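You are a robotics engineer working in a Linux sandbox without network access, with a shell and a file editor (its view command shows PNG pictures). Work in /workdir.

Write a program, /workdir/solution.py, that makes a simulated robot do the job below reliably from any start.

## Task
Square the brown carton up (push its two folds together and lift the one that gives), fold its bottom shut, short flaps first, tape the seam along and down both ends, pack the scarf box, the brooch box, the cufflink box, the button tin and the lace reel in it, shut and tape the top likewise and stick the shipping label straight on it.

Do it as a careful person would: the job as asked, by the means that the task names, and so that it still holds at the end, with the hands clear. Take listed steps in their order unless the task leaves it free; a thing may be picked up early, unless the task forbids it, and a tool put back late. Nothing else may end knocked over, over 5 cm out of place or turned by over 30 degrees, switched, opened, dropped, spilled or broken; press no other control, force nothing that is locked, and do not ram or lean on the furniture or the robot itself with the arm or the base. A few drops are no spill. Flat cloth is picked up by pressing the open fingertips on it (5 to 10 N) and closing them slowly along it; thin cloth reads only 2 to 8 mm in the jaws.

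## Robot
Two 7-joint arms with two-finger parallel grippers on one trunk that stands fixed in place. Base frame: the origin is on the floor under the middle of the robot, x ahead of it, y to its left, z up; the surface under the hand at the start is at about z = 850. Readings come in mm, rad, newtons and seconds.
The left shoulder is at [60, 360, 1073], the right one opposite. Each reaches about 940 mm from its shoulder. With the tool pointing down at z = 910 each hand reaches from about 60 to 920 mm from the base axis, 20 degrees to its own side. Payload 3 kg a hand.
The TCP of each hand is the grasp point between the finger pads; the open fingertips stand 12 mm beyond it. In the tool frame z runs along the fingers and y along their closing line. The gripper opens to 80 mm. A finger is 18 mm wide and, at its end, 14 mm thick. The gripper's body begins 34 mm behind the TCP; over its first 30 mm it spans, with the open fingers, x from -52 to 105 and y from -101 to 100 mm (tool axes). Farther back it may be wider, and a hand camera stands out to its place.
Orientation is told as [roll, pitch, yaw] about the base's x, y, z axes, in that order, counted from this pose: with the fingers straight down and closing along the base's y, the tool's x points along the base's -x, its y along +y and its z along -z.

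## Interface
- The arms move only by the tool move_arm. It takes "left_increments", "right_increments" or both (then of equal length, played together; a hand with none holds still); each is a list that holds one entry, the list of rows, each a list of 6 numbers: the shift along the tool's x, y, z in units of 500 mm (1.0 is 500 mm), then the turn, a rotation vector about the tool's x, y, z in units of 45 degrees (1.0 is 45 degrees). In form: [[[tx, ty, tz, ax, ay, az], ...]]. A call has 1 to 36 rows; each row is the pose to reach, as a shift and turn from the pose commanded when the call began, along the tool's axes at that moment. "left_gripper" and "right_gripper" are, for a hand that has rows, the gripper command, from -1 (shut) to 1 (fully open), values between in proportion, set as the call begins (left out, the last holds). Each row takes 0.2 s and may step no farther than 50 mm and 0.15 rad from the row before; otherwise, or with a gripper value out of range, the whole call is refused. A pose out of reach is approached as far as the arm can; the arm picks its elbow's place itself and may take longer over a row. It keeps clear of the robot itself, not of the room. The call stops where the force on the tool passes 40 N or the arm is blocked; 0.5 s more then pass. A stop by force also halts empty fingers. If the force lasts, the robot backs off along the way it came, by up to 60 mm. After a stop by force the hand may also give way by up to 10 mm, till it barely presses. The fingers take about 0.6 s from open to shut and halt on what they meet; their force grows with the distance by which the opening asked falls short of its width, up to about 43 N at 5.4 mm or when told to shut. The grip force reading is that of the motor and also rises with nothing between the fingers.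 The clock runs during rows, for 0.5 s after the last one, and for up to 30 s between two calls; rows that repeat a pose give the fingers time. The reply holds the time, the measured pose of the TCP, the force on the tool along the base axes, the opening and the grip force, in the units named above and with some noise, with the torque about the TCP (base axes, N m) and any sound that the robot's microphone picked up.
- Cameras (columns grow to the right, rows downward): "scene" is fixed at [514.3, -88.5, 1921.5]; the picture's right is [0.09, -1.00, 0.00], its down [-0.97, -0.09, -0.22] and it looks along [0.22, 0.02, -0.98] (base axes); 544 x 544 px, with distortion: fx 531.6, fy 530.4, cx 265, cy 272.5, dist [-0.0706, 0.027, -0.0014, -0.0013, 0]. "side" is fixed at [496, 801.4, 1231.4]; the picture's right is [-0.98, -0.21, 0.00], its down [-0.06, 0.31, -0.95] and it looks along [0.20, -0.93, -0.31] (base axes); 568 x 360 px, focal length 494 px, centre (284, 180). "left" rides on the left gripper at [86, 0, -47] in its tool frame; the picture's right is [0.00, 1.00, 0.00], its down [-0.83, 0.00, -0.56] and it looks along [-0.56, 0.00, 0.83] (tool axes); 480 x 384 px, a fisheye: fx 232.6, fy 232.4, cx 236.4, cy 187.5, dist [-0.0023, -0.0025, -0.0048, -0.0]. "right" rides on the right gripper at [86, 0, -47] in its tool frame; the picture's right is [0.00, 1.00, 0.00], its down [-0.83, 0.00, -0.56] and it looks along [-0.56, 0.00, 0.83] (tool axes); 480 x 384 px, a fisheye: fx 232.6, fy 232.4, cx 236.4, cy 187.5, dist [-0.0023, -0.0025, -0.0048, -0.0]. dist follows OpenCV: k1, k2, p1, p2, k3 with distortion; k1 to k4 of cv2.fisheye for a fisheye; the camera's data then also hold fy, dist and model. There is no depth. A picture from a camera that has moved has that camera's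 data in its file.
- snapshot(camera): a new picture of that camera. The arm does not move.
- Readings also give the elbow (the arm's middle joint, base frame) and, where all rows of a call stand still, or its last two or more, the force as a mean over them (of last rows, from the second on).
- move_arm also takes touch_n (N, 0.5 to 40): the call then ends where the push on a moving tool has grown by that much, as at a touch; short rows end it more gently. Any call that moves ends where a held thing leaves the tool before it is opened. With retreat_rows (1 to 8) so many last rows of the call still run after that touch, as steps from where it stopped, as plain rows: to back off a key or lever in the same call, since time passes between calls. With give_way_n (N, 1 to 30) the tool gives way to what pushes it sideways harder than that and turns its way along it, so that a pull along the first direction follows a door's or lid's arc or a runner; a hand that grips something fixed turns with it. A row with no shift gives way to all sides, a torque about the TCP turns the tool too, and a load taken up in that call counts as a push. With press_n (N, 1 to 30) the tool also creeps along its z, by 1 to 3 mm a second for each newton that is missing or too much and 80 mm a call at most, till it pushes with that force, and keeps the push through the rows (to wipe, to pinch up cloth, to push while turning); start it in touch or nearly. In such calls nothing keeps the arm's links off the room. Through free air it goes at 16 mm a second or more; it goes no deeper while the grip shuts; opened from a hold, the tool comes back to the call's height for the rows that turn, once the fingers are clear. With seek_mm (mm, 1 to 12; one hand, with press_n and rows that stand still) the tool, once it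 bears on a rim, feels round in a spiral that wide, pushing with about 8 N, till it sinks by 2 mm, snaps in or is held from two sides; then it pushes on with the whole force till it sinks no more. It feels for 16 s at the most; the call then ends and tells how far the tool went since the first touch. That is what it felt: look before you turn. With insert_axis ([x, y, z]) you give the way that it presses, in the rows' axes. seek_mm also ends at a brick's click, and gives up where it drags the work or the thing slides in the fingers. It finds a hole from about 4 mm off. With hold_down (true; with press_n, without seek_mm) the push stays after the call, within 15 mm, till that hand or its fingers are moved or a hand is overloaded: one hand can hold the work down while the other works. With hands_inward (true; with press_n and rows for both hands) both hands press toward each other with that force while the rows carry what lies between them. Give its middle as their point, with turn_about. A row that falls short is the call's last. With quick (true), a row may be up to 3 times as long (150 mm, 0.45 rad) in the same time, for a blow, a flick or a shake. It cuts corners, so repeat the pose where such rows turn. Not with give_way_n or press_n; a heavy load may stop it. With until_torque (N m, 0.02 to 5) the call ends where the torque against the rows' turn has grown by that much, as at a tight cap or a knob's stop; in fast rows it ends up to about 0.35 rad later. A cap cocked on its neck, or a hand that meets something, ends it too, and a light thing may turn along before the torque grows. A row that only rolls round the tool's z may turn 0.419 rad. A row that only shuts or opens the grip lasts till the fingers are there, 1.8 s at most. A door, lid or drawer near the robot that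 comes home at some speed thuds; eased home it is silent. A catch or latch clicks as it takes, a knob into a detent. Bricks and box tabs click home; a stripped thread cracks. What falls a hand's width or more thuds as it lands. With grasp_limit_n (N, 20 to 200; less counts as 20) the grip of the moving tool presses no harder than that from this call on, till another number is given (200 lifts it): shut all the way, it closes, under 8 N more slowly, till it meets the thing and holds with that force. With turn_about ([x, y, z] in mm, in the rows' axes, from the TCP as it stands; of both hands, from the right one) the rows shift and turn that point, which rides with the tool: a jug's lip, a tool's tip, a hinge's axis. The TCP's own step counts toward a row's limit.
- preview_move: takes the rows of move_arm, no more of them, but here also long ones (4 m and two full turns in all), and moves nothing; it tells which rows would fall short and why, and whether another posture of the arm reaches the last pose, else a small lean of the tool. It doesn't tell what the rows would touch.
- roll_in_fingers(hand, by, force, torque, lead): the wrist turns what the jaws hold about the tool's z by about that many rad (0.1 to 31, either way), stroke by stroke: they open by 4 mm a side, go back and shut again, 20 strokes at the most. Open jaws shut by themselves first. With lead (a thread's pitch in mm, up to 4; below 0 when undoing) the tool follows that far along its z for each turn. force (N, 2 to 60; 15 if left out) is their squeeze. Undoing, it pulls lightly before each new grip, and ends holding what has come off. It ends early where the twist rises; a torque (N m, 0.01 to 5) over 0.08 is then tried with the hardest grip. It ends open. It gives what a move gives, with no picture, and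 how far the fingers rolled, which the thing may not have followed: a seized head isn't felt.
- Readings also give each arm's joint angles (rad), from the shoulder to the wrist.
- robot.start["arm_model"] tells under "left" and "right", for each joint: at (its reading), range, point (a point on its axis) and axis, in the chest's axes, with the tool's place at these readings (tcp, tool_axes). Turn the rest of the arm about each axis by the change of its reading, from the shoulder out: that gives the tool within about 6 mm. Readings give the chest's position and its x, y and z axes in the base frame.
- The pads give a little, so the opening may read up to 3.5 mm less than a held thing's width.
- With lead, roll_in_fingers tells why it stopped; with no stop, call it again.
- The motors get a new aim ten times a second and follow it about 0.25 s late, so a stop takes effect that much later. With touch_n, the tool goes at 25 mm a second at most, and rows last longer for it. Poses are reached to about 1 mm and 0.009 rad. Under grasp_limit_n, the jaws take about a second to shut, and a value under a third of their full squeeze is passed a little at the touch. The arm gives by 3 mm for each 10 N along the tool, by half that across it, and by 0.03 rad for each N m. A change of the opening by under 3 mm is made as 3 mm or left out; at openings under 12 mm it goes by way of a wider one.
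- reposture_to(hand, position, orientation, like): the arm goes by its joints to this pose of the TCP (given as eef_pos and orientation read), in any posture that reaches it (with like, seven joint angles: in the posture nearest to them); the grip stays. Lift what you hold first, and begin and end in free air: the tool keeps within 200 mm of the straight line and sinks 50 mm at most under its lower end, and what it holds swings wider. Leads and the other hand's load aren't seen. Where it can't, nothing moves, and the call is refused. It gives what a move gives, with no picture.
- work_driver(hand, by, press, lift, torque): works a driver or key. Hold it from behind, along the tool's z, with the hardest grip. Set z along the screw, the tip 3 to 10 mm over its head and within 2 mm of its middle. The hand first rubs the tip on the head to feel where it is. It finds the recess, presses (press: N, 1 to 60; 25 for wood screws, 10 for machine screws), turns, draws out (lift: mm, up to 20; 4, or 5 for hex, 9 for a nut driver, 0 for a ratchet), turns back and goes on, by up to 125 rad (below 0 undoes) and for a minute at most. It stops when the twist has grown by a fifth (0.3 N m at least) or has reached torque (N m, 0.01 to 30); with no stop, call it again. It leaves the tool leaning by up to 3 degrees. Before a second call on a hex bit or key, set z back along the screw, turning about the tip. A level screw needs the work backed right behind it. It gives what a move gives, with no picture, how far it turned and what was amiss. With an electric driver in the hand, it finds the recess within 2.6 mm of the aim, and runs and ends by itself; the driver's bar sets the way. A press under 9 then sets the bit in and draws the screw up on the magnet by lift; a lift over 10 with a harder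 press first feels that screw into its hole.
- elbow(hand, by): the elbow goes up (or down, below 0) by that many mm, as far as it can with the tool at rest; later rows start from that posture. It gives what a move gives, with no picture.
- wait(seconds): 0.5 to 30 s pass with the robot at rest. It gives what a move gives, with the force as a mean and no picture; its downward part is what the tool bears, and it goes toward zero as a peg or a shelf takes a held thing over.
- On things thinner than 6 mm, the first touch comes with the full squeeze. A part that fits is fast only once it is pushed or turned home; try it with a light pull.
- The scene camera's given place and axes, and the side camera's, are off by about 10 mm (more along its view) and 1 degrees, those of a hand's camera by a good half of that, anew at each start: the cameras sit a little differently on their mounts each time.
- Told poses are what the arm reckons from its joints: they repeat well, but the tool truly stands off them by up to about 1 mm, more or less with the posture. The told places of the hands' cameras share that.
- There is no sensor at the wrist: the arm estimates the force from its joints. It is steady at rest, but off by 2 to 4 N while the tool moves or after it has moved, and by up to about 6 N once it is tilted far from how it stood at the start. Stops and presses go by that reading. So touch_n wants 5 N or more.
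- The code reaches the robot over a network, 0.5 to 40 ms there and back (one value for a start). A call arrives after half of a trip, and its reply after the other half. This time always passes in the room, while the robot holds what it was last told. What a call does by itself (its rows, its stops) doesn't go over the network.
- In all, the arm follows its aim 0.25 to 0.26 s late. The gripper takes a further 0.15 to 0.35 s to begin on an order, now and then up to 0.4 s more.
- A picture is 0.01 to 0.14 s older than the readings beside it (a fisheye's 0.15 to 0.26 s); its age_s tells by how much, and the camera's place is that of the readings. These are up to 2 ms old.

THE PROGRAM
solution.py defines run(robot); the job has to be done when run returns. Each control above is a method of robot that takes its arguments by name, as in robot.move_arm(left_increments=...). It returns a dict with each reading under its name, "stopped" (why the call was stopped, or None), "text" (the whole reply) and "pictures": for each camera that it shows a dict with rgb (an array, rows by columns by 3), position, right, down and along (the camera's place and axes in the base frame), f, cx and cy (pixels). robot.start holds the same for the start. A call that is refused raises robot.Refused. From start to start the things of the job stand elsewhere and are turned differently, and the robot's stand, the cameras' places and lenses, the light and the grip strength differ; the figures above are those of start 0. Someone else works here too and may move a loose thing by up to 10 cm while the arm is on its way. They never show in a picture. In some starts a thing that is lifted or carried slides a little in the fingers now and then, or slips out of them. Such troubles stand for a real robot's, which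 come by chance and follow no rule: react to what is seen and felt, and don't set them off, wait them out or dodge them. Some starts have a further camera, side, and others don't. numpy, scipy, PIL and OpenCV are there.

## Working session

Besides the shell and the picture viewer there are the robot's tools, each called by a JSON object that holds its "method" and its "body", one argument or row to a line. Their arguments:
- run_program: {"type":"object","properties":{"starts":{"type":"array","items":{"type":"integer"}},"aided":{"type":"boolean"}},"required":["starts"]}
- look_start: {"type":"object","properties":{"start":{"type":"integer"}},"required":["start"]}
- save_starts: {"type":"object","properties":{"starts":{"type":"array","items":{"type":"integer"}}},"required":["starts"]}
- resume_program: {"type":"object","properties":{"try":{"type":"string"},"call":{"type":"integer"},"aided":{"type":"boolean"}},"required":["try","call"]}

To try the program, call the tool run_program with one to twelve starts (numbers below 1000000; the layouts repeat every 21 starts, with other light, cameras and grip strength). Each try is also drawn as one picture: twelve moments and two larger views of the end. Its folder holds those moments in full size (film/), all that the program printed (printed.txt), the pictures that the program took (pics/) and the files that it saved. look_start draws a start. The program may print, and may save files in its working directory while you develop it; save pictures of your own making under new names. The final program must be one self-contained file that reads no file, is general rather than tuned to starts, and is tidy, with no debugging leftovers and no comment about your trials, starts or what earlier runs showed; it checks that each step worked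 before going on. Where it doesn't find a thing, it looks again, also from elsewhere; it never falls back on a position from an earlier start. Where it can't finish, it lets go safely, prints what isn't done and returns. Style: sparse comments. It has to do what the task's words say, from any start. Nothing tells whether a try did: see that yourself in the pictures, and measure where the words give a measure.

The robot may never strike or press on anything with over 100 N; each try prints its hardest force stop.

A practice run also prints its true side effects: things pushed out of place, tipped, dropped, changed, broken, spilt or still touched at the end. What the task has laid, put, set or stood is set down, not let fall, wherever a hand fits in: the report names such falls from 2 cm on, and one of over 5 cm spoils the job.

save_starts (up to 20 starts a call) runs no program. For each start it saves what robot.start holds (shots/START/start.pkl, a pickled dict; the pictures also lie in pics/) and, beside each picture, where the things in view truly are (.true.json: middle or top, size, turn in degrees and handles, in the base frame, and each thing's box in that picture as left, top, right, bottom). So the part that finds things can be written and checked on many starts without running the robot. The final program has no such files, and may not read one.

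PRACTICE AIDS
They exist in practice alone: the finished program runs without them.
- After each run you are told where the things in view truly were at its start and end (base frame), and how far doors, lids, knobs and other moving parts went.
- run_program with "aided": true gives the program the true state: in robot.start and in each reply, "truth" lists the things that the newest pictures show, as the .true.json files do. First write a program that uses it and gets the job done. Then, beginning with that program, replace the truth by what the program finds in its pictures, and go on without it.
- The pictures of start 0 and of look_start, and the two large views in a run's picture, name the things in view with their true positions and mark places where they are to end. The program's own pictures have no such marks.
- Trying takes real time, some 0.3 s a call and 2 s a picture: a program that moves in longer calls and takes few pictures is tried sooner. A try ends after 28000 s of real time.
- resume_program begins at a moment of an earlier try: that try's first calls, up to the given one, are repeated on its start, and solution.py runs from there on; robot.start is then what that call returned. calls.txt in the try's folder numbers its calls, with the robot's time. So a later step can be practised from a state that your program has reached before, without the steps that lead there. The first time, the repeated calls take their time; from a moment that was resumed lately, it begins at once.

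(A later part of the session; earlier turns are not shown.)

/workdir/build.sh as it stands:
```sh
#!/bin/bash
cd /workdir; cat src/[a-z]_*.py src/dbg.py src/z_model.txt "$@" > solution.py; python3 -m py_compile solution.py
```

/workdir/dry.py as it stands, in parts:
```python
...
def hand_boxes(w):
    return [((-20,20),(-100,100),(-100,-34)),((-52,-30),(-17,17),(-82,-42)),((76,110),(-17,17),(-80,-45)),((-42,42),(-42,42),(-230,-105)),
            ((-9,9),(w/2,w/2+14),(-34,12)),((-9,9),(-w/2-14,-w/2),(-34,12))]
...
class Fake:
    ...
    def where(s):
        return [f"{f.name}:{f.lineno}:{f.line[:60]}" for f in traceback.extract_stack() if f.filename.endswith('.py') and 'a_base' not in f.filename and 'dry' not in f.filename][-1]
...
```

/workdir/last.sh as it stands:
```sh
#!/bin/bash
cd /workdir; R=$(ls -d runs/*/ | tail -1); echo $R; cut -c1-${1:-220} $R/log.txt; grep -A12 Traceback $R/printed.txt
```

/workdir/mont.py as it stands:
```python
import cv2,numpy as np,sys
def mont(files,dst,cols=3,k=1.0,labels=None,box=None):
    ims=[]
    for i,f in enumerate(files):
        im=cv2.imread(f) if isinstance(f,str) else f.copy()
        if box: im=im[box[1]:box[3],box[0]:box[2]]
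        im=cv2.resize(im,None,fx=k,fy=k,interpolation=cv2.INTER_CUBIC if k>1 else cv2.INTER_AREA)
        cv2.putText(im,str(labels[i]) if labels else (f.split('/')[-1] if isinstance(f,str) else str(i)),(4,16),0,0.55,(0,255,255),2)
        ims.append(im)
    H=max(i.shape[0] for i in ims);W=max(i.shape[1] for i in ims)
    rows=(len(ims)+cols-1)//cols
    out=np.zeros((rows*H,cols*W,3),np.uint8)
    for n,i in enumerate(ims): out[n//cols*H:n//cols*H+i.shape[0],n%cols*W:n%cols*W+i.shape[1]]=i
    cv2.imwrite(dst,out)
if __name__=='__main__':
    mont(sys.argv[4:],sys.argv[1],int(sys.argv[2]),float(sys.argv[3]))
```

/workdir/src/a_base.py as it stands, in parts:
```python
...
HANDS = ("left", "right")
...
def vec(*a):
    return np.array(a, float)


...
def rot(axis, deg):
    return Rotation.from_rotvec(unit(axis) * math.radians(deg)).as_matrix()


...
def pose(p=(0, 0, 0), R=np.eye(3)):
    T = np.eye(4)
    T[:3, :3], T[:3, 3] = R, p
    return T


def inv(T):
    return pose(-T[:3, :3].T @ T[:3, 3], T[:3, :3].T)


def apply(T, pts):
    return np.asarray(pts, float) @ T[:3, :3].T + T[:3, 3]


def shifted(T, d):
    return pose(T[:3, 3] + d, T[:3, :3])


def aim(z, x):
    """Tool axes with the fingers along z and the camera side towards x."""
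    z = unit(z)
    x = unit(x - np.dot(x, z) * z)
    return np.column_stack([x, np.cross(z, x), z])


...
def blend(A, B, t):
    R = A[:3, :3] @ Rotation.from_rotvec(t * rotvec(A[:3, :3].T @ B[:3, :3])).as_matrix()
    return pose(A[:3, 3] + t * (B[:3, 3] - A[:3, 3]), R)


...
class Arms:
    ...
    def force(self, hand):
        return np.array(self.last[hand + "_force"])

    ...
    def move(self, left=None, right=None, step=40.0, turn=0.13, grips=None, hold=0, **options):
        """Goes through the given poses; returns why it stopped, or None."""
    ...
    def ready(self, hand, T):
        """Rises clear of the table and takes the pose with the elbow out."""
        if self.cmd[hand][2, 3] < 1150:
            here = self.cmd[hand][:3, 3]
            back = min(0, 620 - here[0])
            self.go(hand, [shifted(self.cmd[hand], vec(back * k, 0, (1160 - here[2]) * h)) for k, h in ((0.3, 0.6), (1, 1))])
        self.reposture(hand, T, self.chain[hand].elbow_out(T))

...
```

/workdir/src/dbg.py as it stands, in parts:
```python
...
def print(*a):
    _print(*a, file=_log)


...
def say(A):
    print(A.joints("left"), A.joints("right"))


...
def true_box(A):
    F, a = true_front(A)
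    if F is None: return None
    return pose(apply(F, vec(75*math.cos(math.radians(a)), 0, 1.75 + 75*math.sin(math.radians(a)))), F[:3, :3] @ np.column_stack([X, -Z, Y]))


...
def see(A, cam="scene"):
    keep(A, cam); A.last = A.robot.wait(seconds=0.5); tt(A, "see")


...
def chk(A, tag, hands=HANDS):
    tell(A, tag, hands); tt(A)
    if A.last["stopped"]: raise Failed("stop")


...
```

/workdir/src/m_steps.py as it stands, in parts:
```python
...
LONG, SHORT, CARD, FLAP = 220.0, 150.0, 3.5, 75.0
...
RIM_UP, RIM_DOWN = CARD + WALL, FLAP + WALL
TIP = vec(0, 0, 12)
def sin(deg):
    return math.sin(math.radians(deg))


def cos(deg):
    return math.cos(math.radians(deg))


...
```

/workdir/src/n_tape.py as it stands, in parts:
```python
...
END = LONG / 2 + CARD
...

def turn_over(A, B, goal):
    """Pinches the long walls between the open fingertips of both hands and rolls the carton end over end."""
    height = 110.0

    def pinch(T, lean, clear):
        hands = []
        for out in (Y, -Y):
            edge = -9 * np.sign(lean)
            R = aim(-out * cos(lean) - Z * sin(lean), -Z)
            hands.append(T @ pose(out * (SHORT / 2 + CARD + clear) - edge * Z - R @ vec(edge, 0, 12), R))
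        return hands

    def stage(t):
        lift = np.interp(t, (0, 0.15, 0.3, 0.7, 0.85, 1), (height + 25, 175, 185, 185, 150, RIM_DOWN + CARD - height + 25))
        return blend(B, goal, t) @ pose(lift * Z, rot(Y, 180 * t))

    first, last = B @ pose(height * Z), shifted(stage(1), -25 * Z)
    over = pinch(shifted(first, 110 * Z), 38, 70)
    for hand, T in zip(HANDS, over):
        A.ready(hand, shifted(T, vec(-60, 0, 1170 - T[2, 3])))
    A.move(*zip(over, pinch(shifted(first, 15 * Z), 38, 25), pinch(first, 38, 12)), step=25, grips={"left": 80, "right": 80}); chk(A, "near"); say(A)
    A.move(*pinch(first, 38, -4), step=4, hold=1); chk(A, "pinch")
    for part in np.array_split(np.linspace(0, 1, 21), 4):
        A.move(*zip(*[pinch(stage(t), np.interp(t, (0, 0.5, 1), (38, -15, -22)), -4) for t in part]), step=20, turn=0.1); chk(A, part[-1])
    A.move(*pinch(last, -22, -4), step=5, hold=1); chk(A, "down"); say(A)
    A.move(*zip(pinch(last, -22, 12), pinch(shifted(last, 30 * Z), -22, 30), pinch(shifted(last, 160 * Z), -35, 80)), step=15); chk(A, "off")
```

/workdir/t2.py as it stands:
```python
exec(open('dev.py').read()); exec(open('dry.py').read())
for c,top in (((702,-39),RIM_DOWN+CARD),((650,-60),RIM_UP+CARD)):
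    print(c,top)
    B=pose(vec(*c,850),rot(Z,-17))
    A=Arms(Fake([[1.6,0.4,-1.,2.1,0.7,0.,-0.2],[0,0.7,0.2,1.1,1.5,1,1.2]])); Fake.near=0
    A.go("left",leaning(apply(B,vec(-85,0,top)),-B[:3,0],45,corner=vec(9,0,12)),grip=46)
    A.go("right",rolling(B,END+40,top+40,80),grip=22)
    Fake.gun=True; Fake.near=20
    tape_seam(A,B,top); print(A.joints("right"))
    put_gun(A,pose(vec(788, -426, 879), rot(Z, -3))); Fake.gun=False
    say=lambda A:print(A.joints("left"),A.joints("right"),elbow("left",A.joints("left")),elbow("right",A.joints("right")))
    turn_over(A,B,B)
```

```bash
cd /workdir && ./last.sh 190
```

```text
runs/048_start2/
[down] t=290.2 | r [ 721 -369  880] e2.4/0.01 F[0.8 0.3 0.1] w22.0
       wall=88 b[L90 - F90 B90] t[- - F1 -] at [705.6 -39.5 976.3] yaw -14.9 v[   0    0 -100]
     red tape gun [769.0, -354.0, 879.0] -3.0 0 [850.0, 908.0] [[675.0, -367.0, 879.0]]
[back] t=300.7 | r [ 739 -439  998] e0.4/0.00 F[ 0.  -0.3 -0.5] w44.8
       wall=88 b[L90 - F90 B90] t[- - - -] at [705.6 -39.5 976.3] yaw -14.9 v[   0    0 -100]
     red tape gun [789.0, -425.0, 879.0] -4.0 0 [850.0, 908.0] [[694.0, -437.0, 879.0]]
[near] t=310.3 | l [732  63 970] e0.7/0.00 F[ 1.4 -1.6 -0.2] w80.0 | r [ 679 -141  970] e1.0/0.01 F[-2.3  3.2 -2. ] w80.0
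       wall=88 b[L90 R90 F90 B90] t[- - F1 B1] at [705.4 -39.6 976.4] yaw -15.0 v[   0    0 -100]
[ 0.1  0.8  0.2  1.4  0.8  1.2 -2. ] [ 0.1  0.4  0.1  2.   1.3  0.8 -2.1]
[pinch] t=311.8 | l [730  52 969] e5.1/0.01 F[3.3 4.7 0.9] w80.0 | r [ 683 -130  970] e3.7/0.00 F[-5.6 -4.8 -2.5] w80.0
       wall=88 b[L90 R90 F90 B90] t[- - F1 B1] at [705.6 -39.  976.4] yaw -14.8 v[   0    0 -100]
[0.25] t=314.7 | l [ 732   48 1035] e4.6/0.01 F[5.1 2.8 1.9] w79.8 | r [ 683 -128 1035] e4.2/0.02 F[-1.5 -1.  -0.5] w79.6
       wall=88 b[L90 R90 F90 B90] t[- - F1 B1] at [702.4 -39.3 976.4] yaw -15.5 v[   0    0 -100]
[0.5] t=317.3 | l [ 727   50 1035] e4.6/0.01 F[4.2 2.1 0.3] w80.0 | r [ 673 -127 1035] e3.5/0.01 F[-3.6 -1.5 -1.9] w79.6
       wall=88 b[L90 R90 F90 B90] t[- - F1 B0] at [674.7 -30.8 976.4] yaw -17.0 v[   0    0 -100]
[0.75] t=319.8 | l [ 729   50 1026] e4.9/0.01 F[4.1 4.6 0.3] w80.0 | r [ 669 -126 1026] e2.8/0.01 F[-4.6 -2.  -0.7] w79.8
       wall=88 b[L90 R90 F90 B90] t[- - F1 B0] at [645.7 -19.9 985.8] yaw -18.9 v[  -9    3 -100]
[1.0] t=322.3 | l [732  49 950] e5.5/0.00 F[4.5 4.2 0.9] w80.0 | r [ 669 -127  951] e3.2/0.00 F[-5.4 -3.7 -1.2] w80.0
       wall=88 b[L90 R90 F90 B90] t[- - F0 B1] at [643.  -18.1 976.4] yaw -20.1 v[   0    0 -100]
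[down] t=324.0 | l [732  49 926] e5.5/0.00 F[4.6 4.9 1.9] w80.0 | r [ 670 -127  924] e3.3/0.00 F[-5.  -2.1 -1.4] w80.0
       wall=88 b[L90 R90 F90 B90] t[- - F0 B1] at [643.  -18.3 976.4] yaw -20.1 v[   0    0 -100]
[0.1 1.  0.2 1.2 1.  1.4 1. ] [-0.1  0.5  0.3  2.   1.7  0.8  0.7]
[off] t=327.6 | l [ 759  123 1088] e0.7/0.01 F[ 2.3 -1.7 -0.2] w80.0 | r [ 641 -203 1088] e0.5/0.01 F[-2.3  3.2 -2.6] w80.0
       wall=88 b[L90 R90 F90 B90] t[- - F0 B1] at [643.  -18.6 976.4] yaw -20.1 v[   0    0 -100]
      see wall=88 b[L90 R90 F90 B90] t[- - F0 B1] at [643.  -18.6 976.4] yaw -20.1 v[   0    0 -100]
```

```bash
cd /workdir && grep -n "310.3" runs/048_start2/calls.txt; cat > exp/e24.py <<'EOF'


def main(A):
    B = pose(vec(705.5, -39.6, 850), rot(Z, -15))
    def pinch(h, lean, clear):
        hands = []
        for out in (Y, -Y):
            edge = -9 * np.sign(lean)
            R = aim(-out * cos(lean) - Z * sin(lean), -Z)
            hands.append(B @ pose(h * Z + out * (SHORT / 2 + CARD + clear) - edge * Z - R @ vec(edge, 0, 12), R))
        return hands
    for lean, depth in ((38, 4), (38, 8), (30, 4), (30, 8), (20, 4), (5, 4)):
        h = 125 if lean > 25 else 150
        A.move(*pinch(h, lean, 8), step=15)
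        A.move(*pinch(h, lean, -depth), step=4, hold=1); f = (A.force("left") - A.force("right")) @ B[:3, 1] / 2
        A.move(*pinch(h + 15, lean, -depth), step=4, hold=1); b = true_box(A); g = (A.force("left") - A.force("right")) @ B[:3, 1] / 2
        A.move(*pinch(h, lean, -depth), step=4)
        A.move(*pinch(h, lean, 8), step=4); f0 = (A.force("left") - A.force("right")) @ B[:3, 1] / 2
        print(lean, depth, "force %.1f %.1f" % (f - f0, g - f0), b[:3, 3], b[:3, 2] * 100)
EOF
./build.sh exp/e24.py
```

```text
155:155 310.3 s move_arm
```

{"method": "resume_program", "body": {
  "try": "048_start2",
  "call": 155,
  "aided": true
}}

```text
start 2: the program ran to its end; ended at 348 s after 30 calls; force stops 0; side effects: none; picture: runs/049_start2/film.png
truly, at the start (base frame, mm): brown carton middle [715.0, -15.0, 852.0], turned -95.0 degrees; scarf box middle [686.0, 278.0, 872.0], turned 83.0 degrees; brown carton inside top [671.0, -11.0, 928.0], turned -95.0 degrees; brooch box middle [765.0, 220.0, 871.0], turned 83.0 degrees; cufflink box middle [776.0, 315.0, 873.0], turned 83.0 degrees; button tin middle [847.0, 210.0, 873.0], turned 83.0 degrees; lace reel middle [859.0, 305.0, 873.0], turned 83.0 degrees; shipping label middle [984.0, -318.0, 925.0], turned -89.0 degrees; brown carton back bottom flap middle [615.0, -157.0, 861.0], turned to 0.0 degrees (shut 90.0, open 0.0); brown carton right bottom flap middle [616.0, -192.0, 854.0], turned to -0.0 degrees (shut 90.0, open 0.0); brown carton back wall middle [703.0, -164.0, 861.0], turned to 178.0 degrees (shut 90.0, open 0.0); brown carton right wall middle [701.0, -199.0, 854.0], turned to 2.0 degrees (shut 90.0, open 0.0); brown carton front bottom flap middle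 [627.0, -8.0, 852.0], turned to 0.0 degrees (shut 90.0, open 0.0); brown carton left bottom flap middle [633.0, 27.0, 858.0], turned to 0.0 degrees (shut 90.0, open 0.0); brown carton back top flap middle [792.0, -171.0, 861.0], turned to 0.0 degrees (shut 90.0, open 0.0); brown carton left wall middle [718.0, 20.0, 858.0], turned to 2.0 degrees (shut 90.0, open 0.0)
truly, at the end (base frame, mm): brown carton middle [684.0, -113.0, 976.0], turned -15.0 degrees; scarf box middle [686.0, 278.0, 872.0], turned 83.0 degrees; brown carton inside top [703.0, -39.0, 1021.0], turned -15.0 degrees; brooch box middle [765.0, 220.0, 871.0], turned 83.0 degrees; cufflink box middle [776.0, 315.0, 873.0], turned 83.0 degrees; button tin middle [847.0, 210.0, 873.0], turned 83.0 degrees; lace reel middle [859.0, 305.0, 873.0], turned 83.0 degrees; shipping label middle [984.0, -318.0, 925.0], turned -89.0 degrees; brown carton back wall middle [726.0, 34.0, 976.0], turned to 91.5 degrees (shut 90.0, open 0.0); brown carton back bottom flap middle [717.0, -3.0, 1027.0], turned to 90.2 degrees (shut 90.0, open 0.0); brown carton front bottom flap middle [693.0, -76.0, 1027.0], turned to 90.2 degrees (shut 90.0, open 0.0); brown carton front top flap middle [684.0, -113.0, 888.0], turned to 1.0 degrees (shut 90.0, open 0.0); brown carton back top flap middle [726.0, 34.0, 888.0], turned to 0.6 degrees (shut 90.0, open 0.0); brown carton right bottom flap middle [776.0, -57.0, 1023.0], turned to 89.9 degrees (shut 90.0, open 0.0); brown carton left bottom flap middle [634.0, -22.0, 1023.0], turned to 89.9 degrees (shut 90.0, open 0.0); brown carton right wall middle [813.0, -68.0, 976.0], turned to 88.5 degrees (shut 90.0, open 0.0)
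truly, parts that move: brown carton back bottom flap turns from 90 (shut) to 0 (open) degrees: 0 at the start, 0 to 90.3 on the way, 90.2 at the end; brown carton right bottom flap turns from 90 (shut) to 0 (open) degrees: -0 at the start, -0 to 90 on the way, 89.9 at the end; brown carton back wall turns from 90 (shut) to 0 (open) degrees: 178 at the start, 91.5 to 178 on the way, 91.5 at the end; brown carton right wall turns from 90 (shut) to 0 (open) degrees: 2 at the start, 2 to 88.5 on the way, 88.5 at the end; brown carton front bottom flap turns from 90 (shut) to 0 (open) degrees: 0 at the start, 0 to 90.3 on the way, 90.2 at the end; brown carton left bottom flap turns from 90 (shut) to 0 (open) degrees: 0 at the start, 0 to 90 on the way, 89.9 at the end; brown carton back top flap turns from 90 (shut) to 0 (open) degrees: 0 at the start, 0 to 0.6 on the way, 0.6 at the end; brown carton left wall turns from 90 (shut) to 0 (open) degrees: 2 at the start, 2 to 88.5 on the way, 88.5 at the end
```

```bash
cd /workdir && ./last.sh 190
```

```text
runs/049_start2/
38 4 force 9.3 9.0 [705.6 -39.5 976.4] [  -0.1    0.1 -100. ]
38 8 force 14.3 13.8 [705.6 -39.  976.4] [  -0.2    0.1 -100. ]
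30 4 force 8.2 8.4 [705.6 -39.5 976.4] [  -0.1    0.1 -100. ]
30 8 force 15.8 13.7 [705.6 -39.  976.4] [  -0.2    0.1 -100. ]
20 4 force 8.3 7.6 [705.5 -39.5 976.4] [  -0.1    0.1 -100. ]
5 4 force 9.2 7.5 [705.6 -39.6 990.9] [  -0.3    0.4 -100. ]
```

```bash
cd /workdir
python3 - <<'EOF'
s=open('/workdir/src/n_tape.py').read()
s=s[:s.index('def turn_over')]+'''def pinch(P, clear):
    """Both hands with their fingertips at the long walls, on the y axis of the frame P."""
    return [P @ pose(out * (SHORT / 2 + CARD + clear) - 9 * X - R @ vec(9, 0, 12), R)
            for out in (Y, -Y) for R in [aim(-out * cos(15) + X * sin(15), -X)]]


def quarter_turn(A, first, last, corners):
    """Rolls the pinched carton by 90 degrees, its corners (in the pinch frame) clear of the table."""
    A.move(*pinch(first, -5), step=4, hold=1); chk(A, "pinch")
    way = []
    for t in np.linspace(0, 1, 11):
        P = blend(first, last, t)
        way.append(shifted(P, (apply(first, corners)[:, 2].min() + 15 - apply(P, corners)[:, 2].min()) * Z))
    A.move(*zip(*[pinch(P, -5) for P in way]), step=15, turn=0.1); chk(A, "turned")
    A.move(*pinch(last, -5), step=5, hold=1); chk(A, "down"); say(A)
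    A.move(*pinch(last, 15), step=7)


def turn_over(A, B, goal):
    tall = RIM_DOWN + CARD
    corners = np.array([(x, 0, z) for x in (-END, END) for z in (-tall / 2, tall / 2)])
    stands = [B @ pose(tall / 2 * Z), goal @ pose(END * Z, rot(Y, 90)), goal @ pose(tall / 2 * Z, rot(Y, 180))]
    holds = [pose(vec(-30, 0, 60)), pose(vec(-45, 0, 10), rot(Y, -90))]
    first = stands[0] @ holds[0]
    over = pinch(shifted(first, 90 * Z), 50)
    for hand, T in zip(HANDS, over):
        A.ready(hand, shifted(T, vec(-40, 0, 1170 - T[2, 3])))
    A.move(*zip(over, pinch(first, 15)), step=25, grips={"left": 20, "right": 20}); chk(A, "near"); say(A)
    for i, hold in enumerate(holds):
        if i:
            A.move(*zip(*[pinch(blend(stands[1] @ holds[0], stands[1] @ hold, t), 15) for t in (0.25, 0.5, 0.75, 1)]), turn=0.12)
        quarter_turn(A, stands[i] @ hold, stands[i + 1] @ hold, apply(inv(hold), corners))
    A.move(*pinch(shifted(stands[2] @ holds[1], 170 * Z), 70), step=25); chk(A, "off")
'''
open('/workdir/src/n_tape.py','w').write(s)
EOF
cat > exp/e23.py <<'EOF'


def main(A):
    B, goal = pose(vec(705.5, -39.6, 850), rot(Z, -15)), pose(vec(700, -40, 850), rot(Z, -20))
    turn_over(A, B, goal); see(A)
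EOF
python3 t2.py; grep -n "300.7" runs/048_start2/calls.txt; ./build.sh exp/e23.py
```

```text
(702, -39) 179.9
[ 0.16 -0.81 -0.03  2.72  1.71  1.15  0.67]
[ 0.05  0.66  0.11  1.68  1.59  1.46 -0.78] [ 0.02  0.27  0.15  2.29  2.19  1.17 -1.14] [ 318.7   339.29 1271.16] [ 223.53 -344.43 1355.4 ]
[0.17 1.16 0.02 0.74 1.27 1.59 1.23] [-0.02  0.51  0.15  1.83  1.61  1.04  0.84] [ 377.75  304.32 1123.5 ] [ 284.85 -351.08 1309.92]
[0.16 1.15 0.03 0.88 1.26 1.55 1.09] [-0.03  0.59  0.17  1.85  1.66  1.03  0.71] [ 377.57  305.01 1125.34] [ 304.45 -352.49 1289.71]
(650, -60) 108.4
[ 0.14 -0.99 -0.08  2.98  1.68  1.18  0.6 ]
[ 0.05  0.55  0.15  1.88  1.63  1.42 -0.86] [ 0.02  0.15  0.11  2.47  2.18  1.24 -1.16] [ 292.91  336.19 1300.62] [ 188.2  -348.56 1373.25]
[0.18 0.89 0.08 1.2  1.26 1.47 1.06] [-0.02  0.37  0.11  2.03  1.64  1.09  0.77] [ 350.94  300.67 1208.84] [ 250.75 -354.17 1338.2 ]
[0.17 0.93 0.1  1.27 1.25 1.43 0.96] [-0.02  0.47  0.12  2.05  1.7   1.09  0.63] [ 357.22  301.92 1195.07] [ 275.55 -354.6  1318.5 ]
151:151 300.7 s move_arm
```

{"method": "resume_program", "body": {
  "try": "048_start2",
  "call": 151,
  "aided": true
}}

```text
start 2: the program ran to its end; ended at 323 s after 10 calls; force stops 0; side effects: none; picture: runs/050_start2/film.png
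truly, at the start (base frame, mm): brown carton middle [715.0, -15.0, 852.0], turned -95.0 degrees; scarf box middle [686.0, 278.0, 872.0], turned 83.0 degrees; brown carton inside top [671.0, -11.0, 928.0], turned -95.0 degrees; brooch box middle [765.0, 220.0, 871.0], turned 83.0 degrees; cufflink box middle [776.0, 315.0, 873.0], turned 83.0 degrees; button tin middle [847.0, 210.0, 873.0], turned 83.0 degrees; lace reel middle [859.0, 305.0, 873.0], turned 83.0 degrees; shipping label middle [984.0, -318.0, 925.0], turned -89.0 degrees; brown carton back bottom flap middle [615.0, -157.0, 861.0], turned to 0.0 degrees (shut 90.0, open 0.0); brown carton right bottom flap middle [616.0, -192.0, 854.0], turned to -0.0 degrees (shut 90.0, open 0.0); brown carton back wall middle [703.0, -164.0, 861.0], turned to 178.0 degrees (shut 90.0, open 0.0); brown carton right wall middle [701.0, -199.0, 854.0], turned to 2.0 degrees (shut 90.0, open 0.0); brown carton front bottom flap middle [627.0, -8.0, 852.0], turned to 0.0 degrees (shut 90.0, open 0.0); brown carton left bottom flap middle [633.0, 27.0, 858.0], turned to 0.0 degrees (shut 90.0, open 0.0); brown carton back top flap middle [792.0, -171.0, 861.0], turned to 0.0 degrees (shut 90.0, open 0.0); brown carton left wall middle [718.0, 20.0, 858.0], turned to 2.0 degrees (shut 90.0, open 0.0)
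truly, at the end (base frame, mm): brown carton middle [707.0, -126.0, 963.0], turned 70.0 degrees; scarf box middle [686.0, 278.0, 872.0], turned 83.0 degrees; brooch box middle [765.0, 220.0, 871.0], turned 83.0 degrees; cufflink box middle [776.0, 315.0, 873.0], turned 83.0 degrees; button tin middle [847.0, 210.0, 873.0], turned 83.0 degrees; lace reel middle [859.0, 305.0, 873.0], turned 83.0 degrees; shipping label middle [984.0, -318.0, 925.0], turned -89.0 degrees; brown carton back wall middle [759.0, 19.0, 964.0], turned to 91.5 degrees (shut 90.0, open 0.0); brown carton back bottom flap middle [793.0, -34.0, 963.0], turned to 90.3 degrees (shut 90.0, open 0.0); brown carton front bottom flap middle [768.0, -107.0, 964.0], turned to 90.3 degrees (shut 90.0, open 0.0); brown carton left bottom flap middle [776.0, -72.0, 1037.0], turned to 89.9 degrees (shut 90.0, open 0.0); brown carton back top flap middle [675.0, 49.0, 964.0], turned to 0.7 degrees (shut 90.0, open 0.0); brown carton front top flap middle [624.0, -95.0, 963.0], turned to 0.7 degrees (shut 90.0, open 0.0); brown carton left wall middle [732.0, -56.0, 1075.0], turned to 88.5 degrees (shut 90.0, open 0.0); brown carton left top flap middle [652.0, -27.0, 1075.0], turned to -0.0 degrees (shut 90.0, open 0.0); brown carton right wall middle [734.0, -50.0, 852.0], turned to 88.5 degrees (shut 90.0, open 0.0)
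truly, parts that move: brown carton back bottom flap turns from 90 (shut) to 0 (open) degrees: 0 at the start, 0 to 90.3 on the way, 90.3 at the end; brown carton right bottom flap turns from 90 (shut) to 0 (open) degrees: -0 at the start, -0 to 90 on the way, 90 at the end; brown carton back wall turns from 90 (shut) to 0 (open) degrees: 178 at the start, 91.5 to 178 on the way, 91.5 at the end; brown carton right wall turns from 90 (shut) to 0 (open) degrees: 2 at the start, 2 to 88.5 on the way, 88.5 at the end; brown carton front bottom flap turns from 90 (shut) to 0 (open) degrees: 0 at the start, 0 to 90.3 on the way, 90.3 at the end; brown carton left bottom flap turns from 90 (shut) to 0 (open) degrees: 0 at the start, 0 to 90 on the way, 89.9 at the end; brown carton back top flap turns from 90 (shut) to 0 (open) degrees: 0 at the start, 0 to 0.7 on the way, 0.7 at the end; brown carton left wall turns from 90 (shut) to 0 (open) degrees: 2 at the start, 2 to 88.5 on the way, 88.5 at the end
```

```bash
cd /workdir && ./last.sh 190
```

```text
runs/050_start2/
[near] t=312.0 | l [ 700   73 1000] e1.0/0.00 F[ 2.7 -2.8  0.5] w19.6 | r [ 645 -134 1001] e1.1/0.01 F[-3.2  5.6 -1.9] w19.9
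       wall=88 b[L90 R90 F90 B90] t[- - F1 B1] at [705.5 -39.6 976.4] yaw -15.0 v[   0    0 -100]
[ 0.   0.6  0.1  1.7  1.6  1.4 -0.8] [ 0.   0.3  0.1  2.3  2.1  1.2 -1.1]
[pinch] t=313.7 | l [697  60 999] e6.5/0.01 F[5.9 6.6 1.9] w19.6 | r [ 650 -120 1000] e4.2/0.00 F[-5.1 -3.4 -0.8] w19.8
       wall=88 b[L90 R90 F90 B90] t[- - F1 B1] at [706.7 -39.  976.4] yaw -14.9 v[   0    0 -100]
[turned] t=318.9 | l [ 786   27 1013] e5.9/0.01 F[ 5.8  6.3 -0.9] w19.8 | r [ 726 -148 1012] e5.5/0.00 F[-6.2 -2.7 -2.3] w19.9
       wall=88 b[L90 R90 F90 B90] t[L-0 - F1 B1] at [734.3 -52.5 979.4] yaw 44.8 v[-94  33   0]
[down] t=320.4 | l [786  28 999] e6.4/0.01 F[4.  4.9 6. ] w19.8 | r [ 726 -148  997] e5.4/0.00 F[-6.2 -3.  -0.4] w19.9
       wall=88 b[L90 R90 F90 B90] t[L-0 - F1 B1] at [734.1 -52.3 965. ] yaw 71.5 v[-95  33   0]
[0.1 1.3 0.2 0.4 1.1 1.6 1.3] [-0.   0.5  0.1  1.9  1.7  1.   0.8]
FAILED ['main:734', 'turn_over:594', 'quarter_turn:578', 'move:134'] left hand out of reach, approached as far as the arm can: row 2 (row 2: the arm is stretched; short by 5.0 mm and 0.0 rad
[fail] t=321.6 | l [787  31 996] e0.0/0.00 F[ 2.4 -3.6  1.9] w19.6 | r [ 721 -155  998] e7.0/0.00 F[-2.5  6.6 -3.5] w19.9 // left hand out of reach, approached as far as the arm can: row 2 (
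[0.1 1.4 0.3 0.4 1.  1.6 1.4] [-0.   0.5  0.1  1.9  1.7  1.   0.8]
      see wall=88 b[L90 - F90 B90] t[L-0 - F1 B1] at [732.9 -53.3 963.5] yaw 69.7 v[-94  34   0]
```

```bash
cd /workdir && cat > fit.py <<'EOF'
exec(open('dev.py').read()); exec(open('dry.py').read())
import itertools
def cloud(w):
    out=[]
    for b in hand_boxes(w)[:3]+hand_boxes(w)[4:]:
        g=[np.linspace(lo,hi,max(2,int((hi-lo)/6)+1)) for lo,hi in b]
        P=np.stack(np.meshgrid(*g),-1).reshape(-1,3); bb=np.array(b,float)
        out.append(P[((np.abs(P-bb[:,0])<1e-6)|(np.abs(P-bb[:,1])<1e-6)).sum(1)>=2])
    a=np.radians(np.arange(0,360,20))
    out+= [np.column_stack([44*np.cos(a),44*np.sin(a),0*a-z]) for z in range(105,220,12)]
    return np.vstack(out)
def clear(P,right,left,others):
    x,y,z=P.T; h=z-RIM_UP
    d=[np.where(np.abs(x)>35,z-7,z-3.5)]
    d.append(np.where((np.abs(y)<80),np.maximum(110-np.abs(x),z-176),99))
    for s,a in ((1,left),(-1,right)):
        u=s*y-75
        wall=np.where(h<0,-u,99)
        along=u*sin(a)+h*cos(a); nrm=-u*cos(a)+h*sin(a)
        flap=np.where(along<0,np.where(h<0,99,np.hypot(u,h)),np.maximum(nrm,along-75))
        d+=[wall,flap]
    for b in others:
        b=np.array(b,float); e=np.maximum(b[:,0]-P,P-b[:,1]); d.append(np.linalg.norm(np.maximum(e,0),axis=1)+np.minimum(e.max(1),0))
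    d=np.array(d).min(1); return d.min(), d.argmin()
def search(name,w,hgt,base,xs,ys,rolls,right,others,fall=15,off=(0,),deep=11):
    C=cloud(w+8); res=[]
    for rho,tau,x,y,o in itertools.product(rolls,range(5,40,3),xs,ys,off):
        Rg=aim(vec(0,-sin(tau),-cos(tau)),-Y); Ri=rot(Y,-rho)
        com=vec(x,y,base+hgt/2+fall)
        low=com[2]-hgt/2*cos(rho)-w/2*abs(sin(rho))
        if low<base-3.5: continue
        T=pose(com,Ri)@pose(vec(0,-o,hgt/2-deep)-Rg@TIP,Rg)
        c,k=clear(apply(T,C),right,34,others); res.append((round(c,1),k,rho,tau,x,y,o,T[:3,3].round()))
    res.sort(key=lambda r:-r[0]); print(name,right,*res[:2],sep='\n   ')
for right in (45,80):
    search('scarf',50,28,5.5,range(36,56,2),range(-18,1,6),(20,25,30),right,[],off=(0,12))
    S=[((20,70),(-70,45),(0,35))]
    search('brooch',45,26,5.5,range(-40,-26,2),(-42,),(-15,-20,-25),right,S,off=(0,-12))
    search('cuff',40,30,5.5,range(-40,-26,2),(12,),(-15,-20,-25),right,S,off=(0,15))
    search('tin',52,30,34,(0,4),(-42,),(0,),right,S,fall=2)
    search('reel',52,30,34,(0,4),(12,16),(0,),right,S,fall=2)
EOF
python3 fit.py
```

```text
scarf
   45
   (np.float64(-1.2), np.int64(3), 30, 26, 36, -12, 0, array([29., -7., 46.]))
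   (np.float64(-1.2), np.int64(3), 30, 26, 36, 0, 12, array([29., -7., 46.]))
brooch
   45
   (np.float64(-1.4), np.int64(5), -20, 29, -28, -42, -12, array([-24., -24.,  45.]))
   (np.float64(-2.8), np.int64(1), -20, 29, -30, -42, -12, array([-26., -24.,  45.]))
cuff
   45
   (np.float64(-3.0), np.int64(2), -20, 20, -32, 12, 15, array([-27.,   1.,  50.]))
   (np.float64(-3.0), np.int64(2), -20, 20, -30, 12, 15, array([-25.,   1.,  50.]))
tin
   45
   (np.float64(10.0), np.int64(1), 0, 29, 0, -42, 0, array([  0., -36.,  65.]))
   (np.float64(10.0), np.int64(1), 0, 32, 0, -42, 0, array([  0., -36.,  65.]))
reel
   45
   (np.float64(4.0), np.int64(2), 0, 8, 0, 12, 0, array([ 0., 14., 67.]))
   (np.float64(4.0), np.int64(2), 0, 8, 4, 12, 0, array([ 4., 14., 67.]))
scarf
   80
   (np.float64(3.1), np.int64(3), 30, 29, 36, -12, 12, array([ 29., -18.,  46.]))
   (np.float64(2.5), np.int64(5), 30, 26, 36, -18, 0, array([ 29., -13.,  46.]))
brooch
   80
   (np.float64(0.5), np.int64(1), -20, 23, -28, -42, -12, array([-24., -25.,  46.]))
   (np.float64(-0.1), np.int64(1), -20, 26, -28, -42, 0, array([-24., -37.,  46.]))
cuff
   80
   (np.float64(0.8), np.int64(2), -20, 17, -28, 12, 15, array([-23.,   1.,  50.]))
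   (np.float64(0.8), np.int64(2), -25, 17, -32, 12, 15, array([-25.,   1.,  50.]))
tin
   80
   (np.float64(10.0), np.int64(1), 0, 11, 0, -42, 0, array([  0., -40.,  67.]))
   (np.float64(10.0), np.int64(1), 0, 14, 0, -42, 0, array([  0., -39.,  67.]))
reel
   80
   (np.float64(6.5), np.int64(2), 0, 5, 0, 12, 0, array([ 0., 13., 67.]))
   (np.float64(6.0), np.int64(1), 0, 5, 4, 12, 0, array([ 4., 13., 67.]))
```

```bash
cd /workdir && ls && cat build.sh && wc -l src/* && cat src/a_base.py
```

```text
__pycache__
build.sh
dev.py
dry.py
exp
fit.py
last.sh
mont.py
pics
runs
shots
solution.py
src
start0
t1.py
t2.py
up.py
v
walls.py
#!/bin/bash
cd /workdir; cat src/[a-z]_*.py src/dbg.py src/z_model.txt "$@" > solution.py; python3 -m py_compile solution.py
  161 src/a_base.py
   46 src/b_kin.py
   51 src/c_cam.py
  131 src/dbg.py
  229 src/m_steps.py
  108 src/n_tape.py
    3 src/z_model.txt
  729 total
import math

import cv2
import numpy as np
from scipy.optimize import least_squares
from scipy.spatial.transform import Rotation, Slerp

X, Y, Z = np.eye(3)
DOWN = np.diag([-1.0, 1.0, -1.0])
HANDS = ("left", "right")


class Failed(Exception):
    pass


def vec(*a):
    return np.array(a, float)


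def unit(v):
    return np.asarray(v, float) / np.linalg.norm(v)


def rot(axis, deg):
    return Rotation.from_rotvec(unit(axis) * math.radians(deg)).as_matrix()


def rotvec(R):
    return Rotation.from_matrix(R).as_rotvec()


def wrap(deg, period=360.0):
    return (deg + period / 2) % period - period / 2


def pose(p=(0, 0, 0), R=np.eye(3)):
    T = np.eye(4)
    T[:3, :3], T[:3, 3] = R, p
    return T


def inv(T):
    return pose(-T[:3, :3].T @ T[:3, 3], T[:3, :3].T)


def apply(T, pts):
    return np.asarray(pts, float) @ T[:3, :3].T + T[:3, 3]


def shifted(T, d):
    return pose(T[:3, 3] + d, T[:3, :3])


def aim(z, x):
    """Tool axes with the fingers along z and the camera side towards x."""
    z = unit(z)
    x = unit(x - np.dot(x, z) * z)
    return np.column_stack([x, np.cross(z, x), z])


def turned(T, point, axis, deg):
    R = rot(axis, deg)
    return pose(point - R @ point, R) @ T


def blend(A, B, t):
    R = A[:3, :3] @ Rotation.from_rotvec(t * rotvec(A[:3, :3].T @ B[:3, :3])).as_matrix()
    return pose(A[:3, 3] + t * (B[:3, 3] - A[:3, 3]), R)


def gap(A, B):
    return np.linalg.norm(A[:3, 3] - B[:3, 3]), np.linalg.norm(rotvec(A[:3, :3].T @ B[:3, :3]))


class Arms:
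    """Moves both hands through poses given in the base frame."""

    def __init__(self, robot):
        self.robot = robot
        self.last = robot.start
        self.cmd = {h: self.at(h) for h in HANDS}
        self.chain = {h: Chain(robot.start, h) for h in HANDS}

    def at(self, hand):
        R = Rotation.from_euler("xyz", self.last[hand + "_orientation"]).as_matrix()
        return pose(self.last[hand + "_eef_pos"], R @ DOWN)

    def force(self, hand):
        return np.array(self.last[hand + "_force"])

    def width(self, hand):
        return self.last[hand + "_grip_width"]

    def joints(self, hand):
        return np.array(self.last[hand + "_joint angles"])

    def sync(self, *hands):
        for h in hands or HANDS:
            self.cmd[h] = self.at(h)

    def play(self, rows, grips=None, **options):
        args = dict(options)
        for h, poses in rows.items():
            back = inv(self.cmd[h])
            steps = [back @ T for T in poses]
            args[h + "_increments"] = [[[*map(float, S[:3, 3] / 500), *map(float, rotvec(S[:3, :3]) / (math.pi / 4))]
                                        for S in steps]]
            if grips and grips.get(h) is not None:
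                args[h + "_gripper"] = float(np.clip(grips[h] / 40 - 1, -1, 1))
        self.last = self.robot.move_arm(**args)
        short = [h for h in rows if h + " hand out of reach" in self.last["text"]]
        for h, poses in rows.items():
            self.cmd[h] = self.at(h) if self.last["stopped"] or h in short else poses[-1]
        if short:
            raise Failed(next(line for line in self.last["text"].split("\n") if "out of reach" in line))
        return self.last["stopped"]

    def move(self, left=None, right=None, step=40.0, turn=0.13, grips=None, hold=0, **options):
        """Goes through the given poses; returns why it stopped, or None."""
        ways = {h: [w] if isinstance(w, np.ndarray) else list(w)
                for h, w in zip(HANDS, (left, right)) if w is not None}
        count = max(map(len, ways.values()))
        ways = {h: [self.cmd[h]] + w + w[-1:] * (count - len(w)) for h, w in ways.items()}
        rows = {h: [] for h in ways}
        for i in range(count):
            gaps = [gap(w[i], w[i + 1]) for w in ways.values()]
            n = max(1, *(math.ceil(max(d / step, a / turn) - 1e-6) for d, a in gaps))
            for h, w in ways.items():
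                rows[h] += [blend(w[i], w[i + 1], (k + 1) / n) for k in range(n)]
        rows = {h: r + r[-1:] * hold for h, r in rows.items()}
        total = len(next(iter(rows.values())))
        for i in range(0, total, 36):
            stop = self.play({h: r[i:i + 36] for h, r in rows.items()}, grips if i == 0 else None, **options)
            if stop:
                return stop
        return None

    def go(self, hand, way, grip=None, **options):
        return self.move(**{hand: way}, grips={hand: grip}, **options)

    def grip(self, hand, width, **options):
        self.go(hand, self.cmd[hand], grip=width, hold=3, **options)
        return self.width(hand)

    def reposture(self, hand, T, like=None):
        angles = Rotation.from_matrix(T[:3, :3] @ DOWN).as_euler("xyz")
        args = {} if like is None else {"like": [float(q) for q in like]}
        self.last = self.robot.reposture_to(hand=hand, position=T[:3, 3].tolist(), orientation=angles.tolist(), **args)
        self.sync(hand)

    def ready(self, hand, T):
        """Rises clear of the table and takes the pose with the elbow out."""
        if self.cmd[hand][2, 3] < 1150:
            here = self.cmd[hand][:3, 3]
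            back = min(0, 620 - here[0])
            self.go(hand, [shifted(self.cmd[hand], vec(back * k, 0, (1160 - here[2]) * h)) for k, h in ((0.3, 0.6), (1, 1))])
        self.reposture(hand, T, self.chain[hand].elbow_out(T))

    def look(self, camera):
        return self.robot.snapshot(camera=camera)["pictures"][camera]
```

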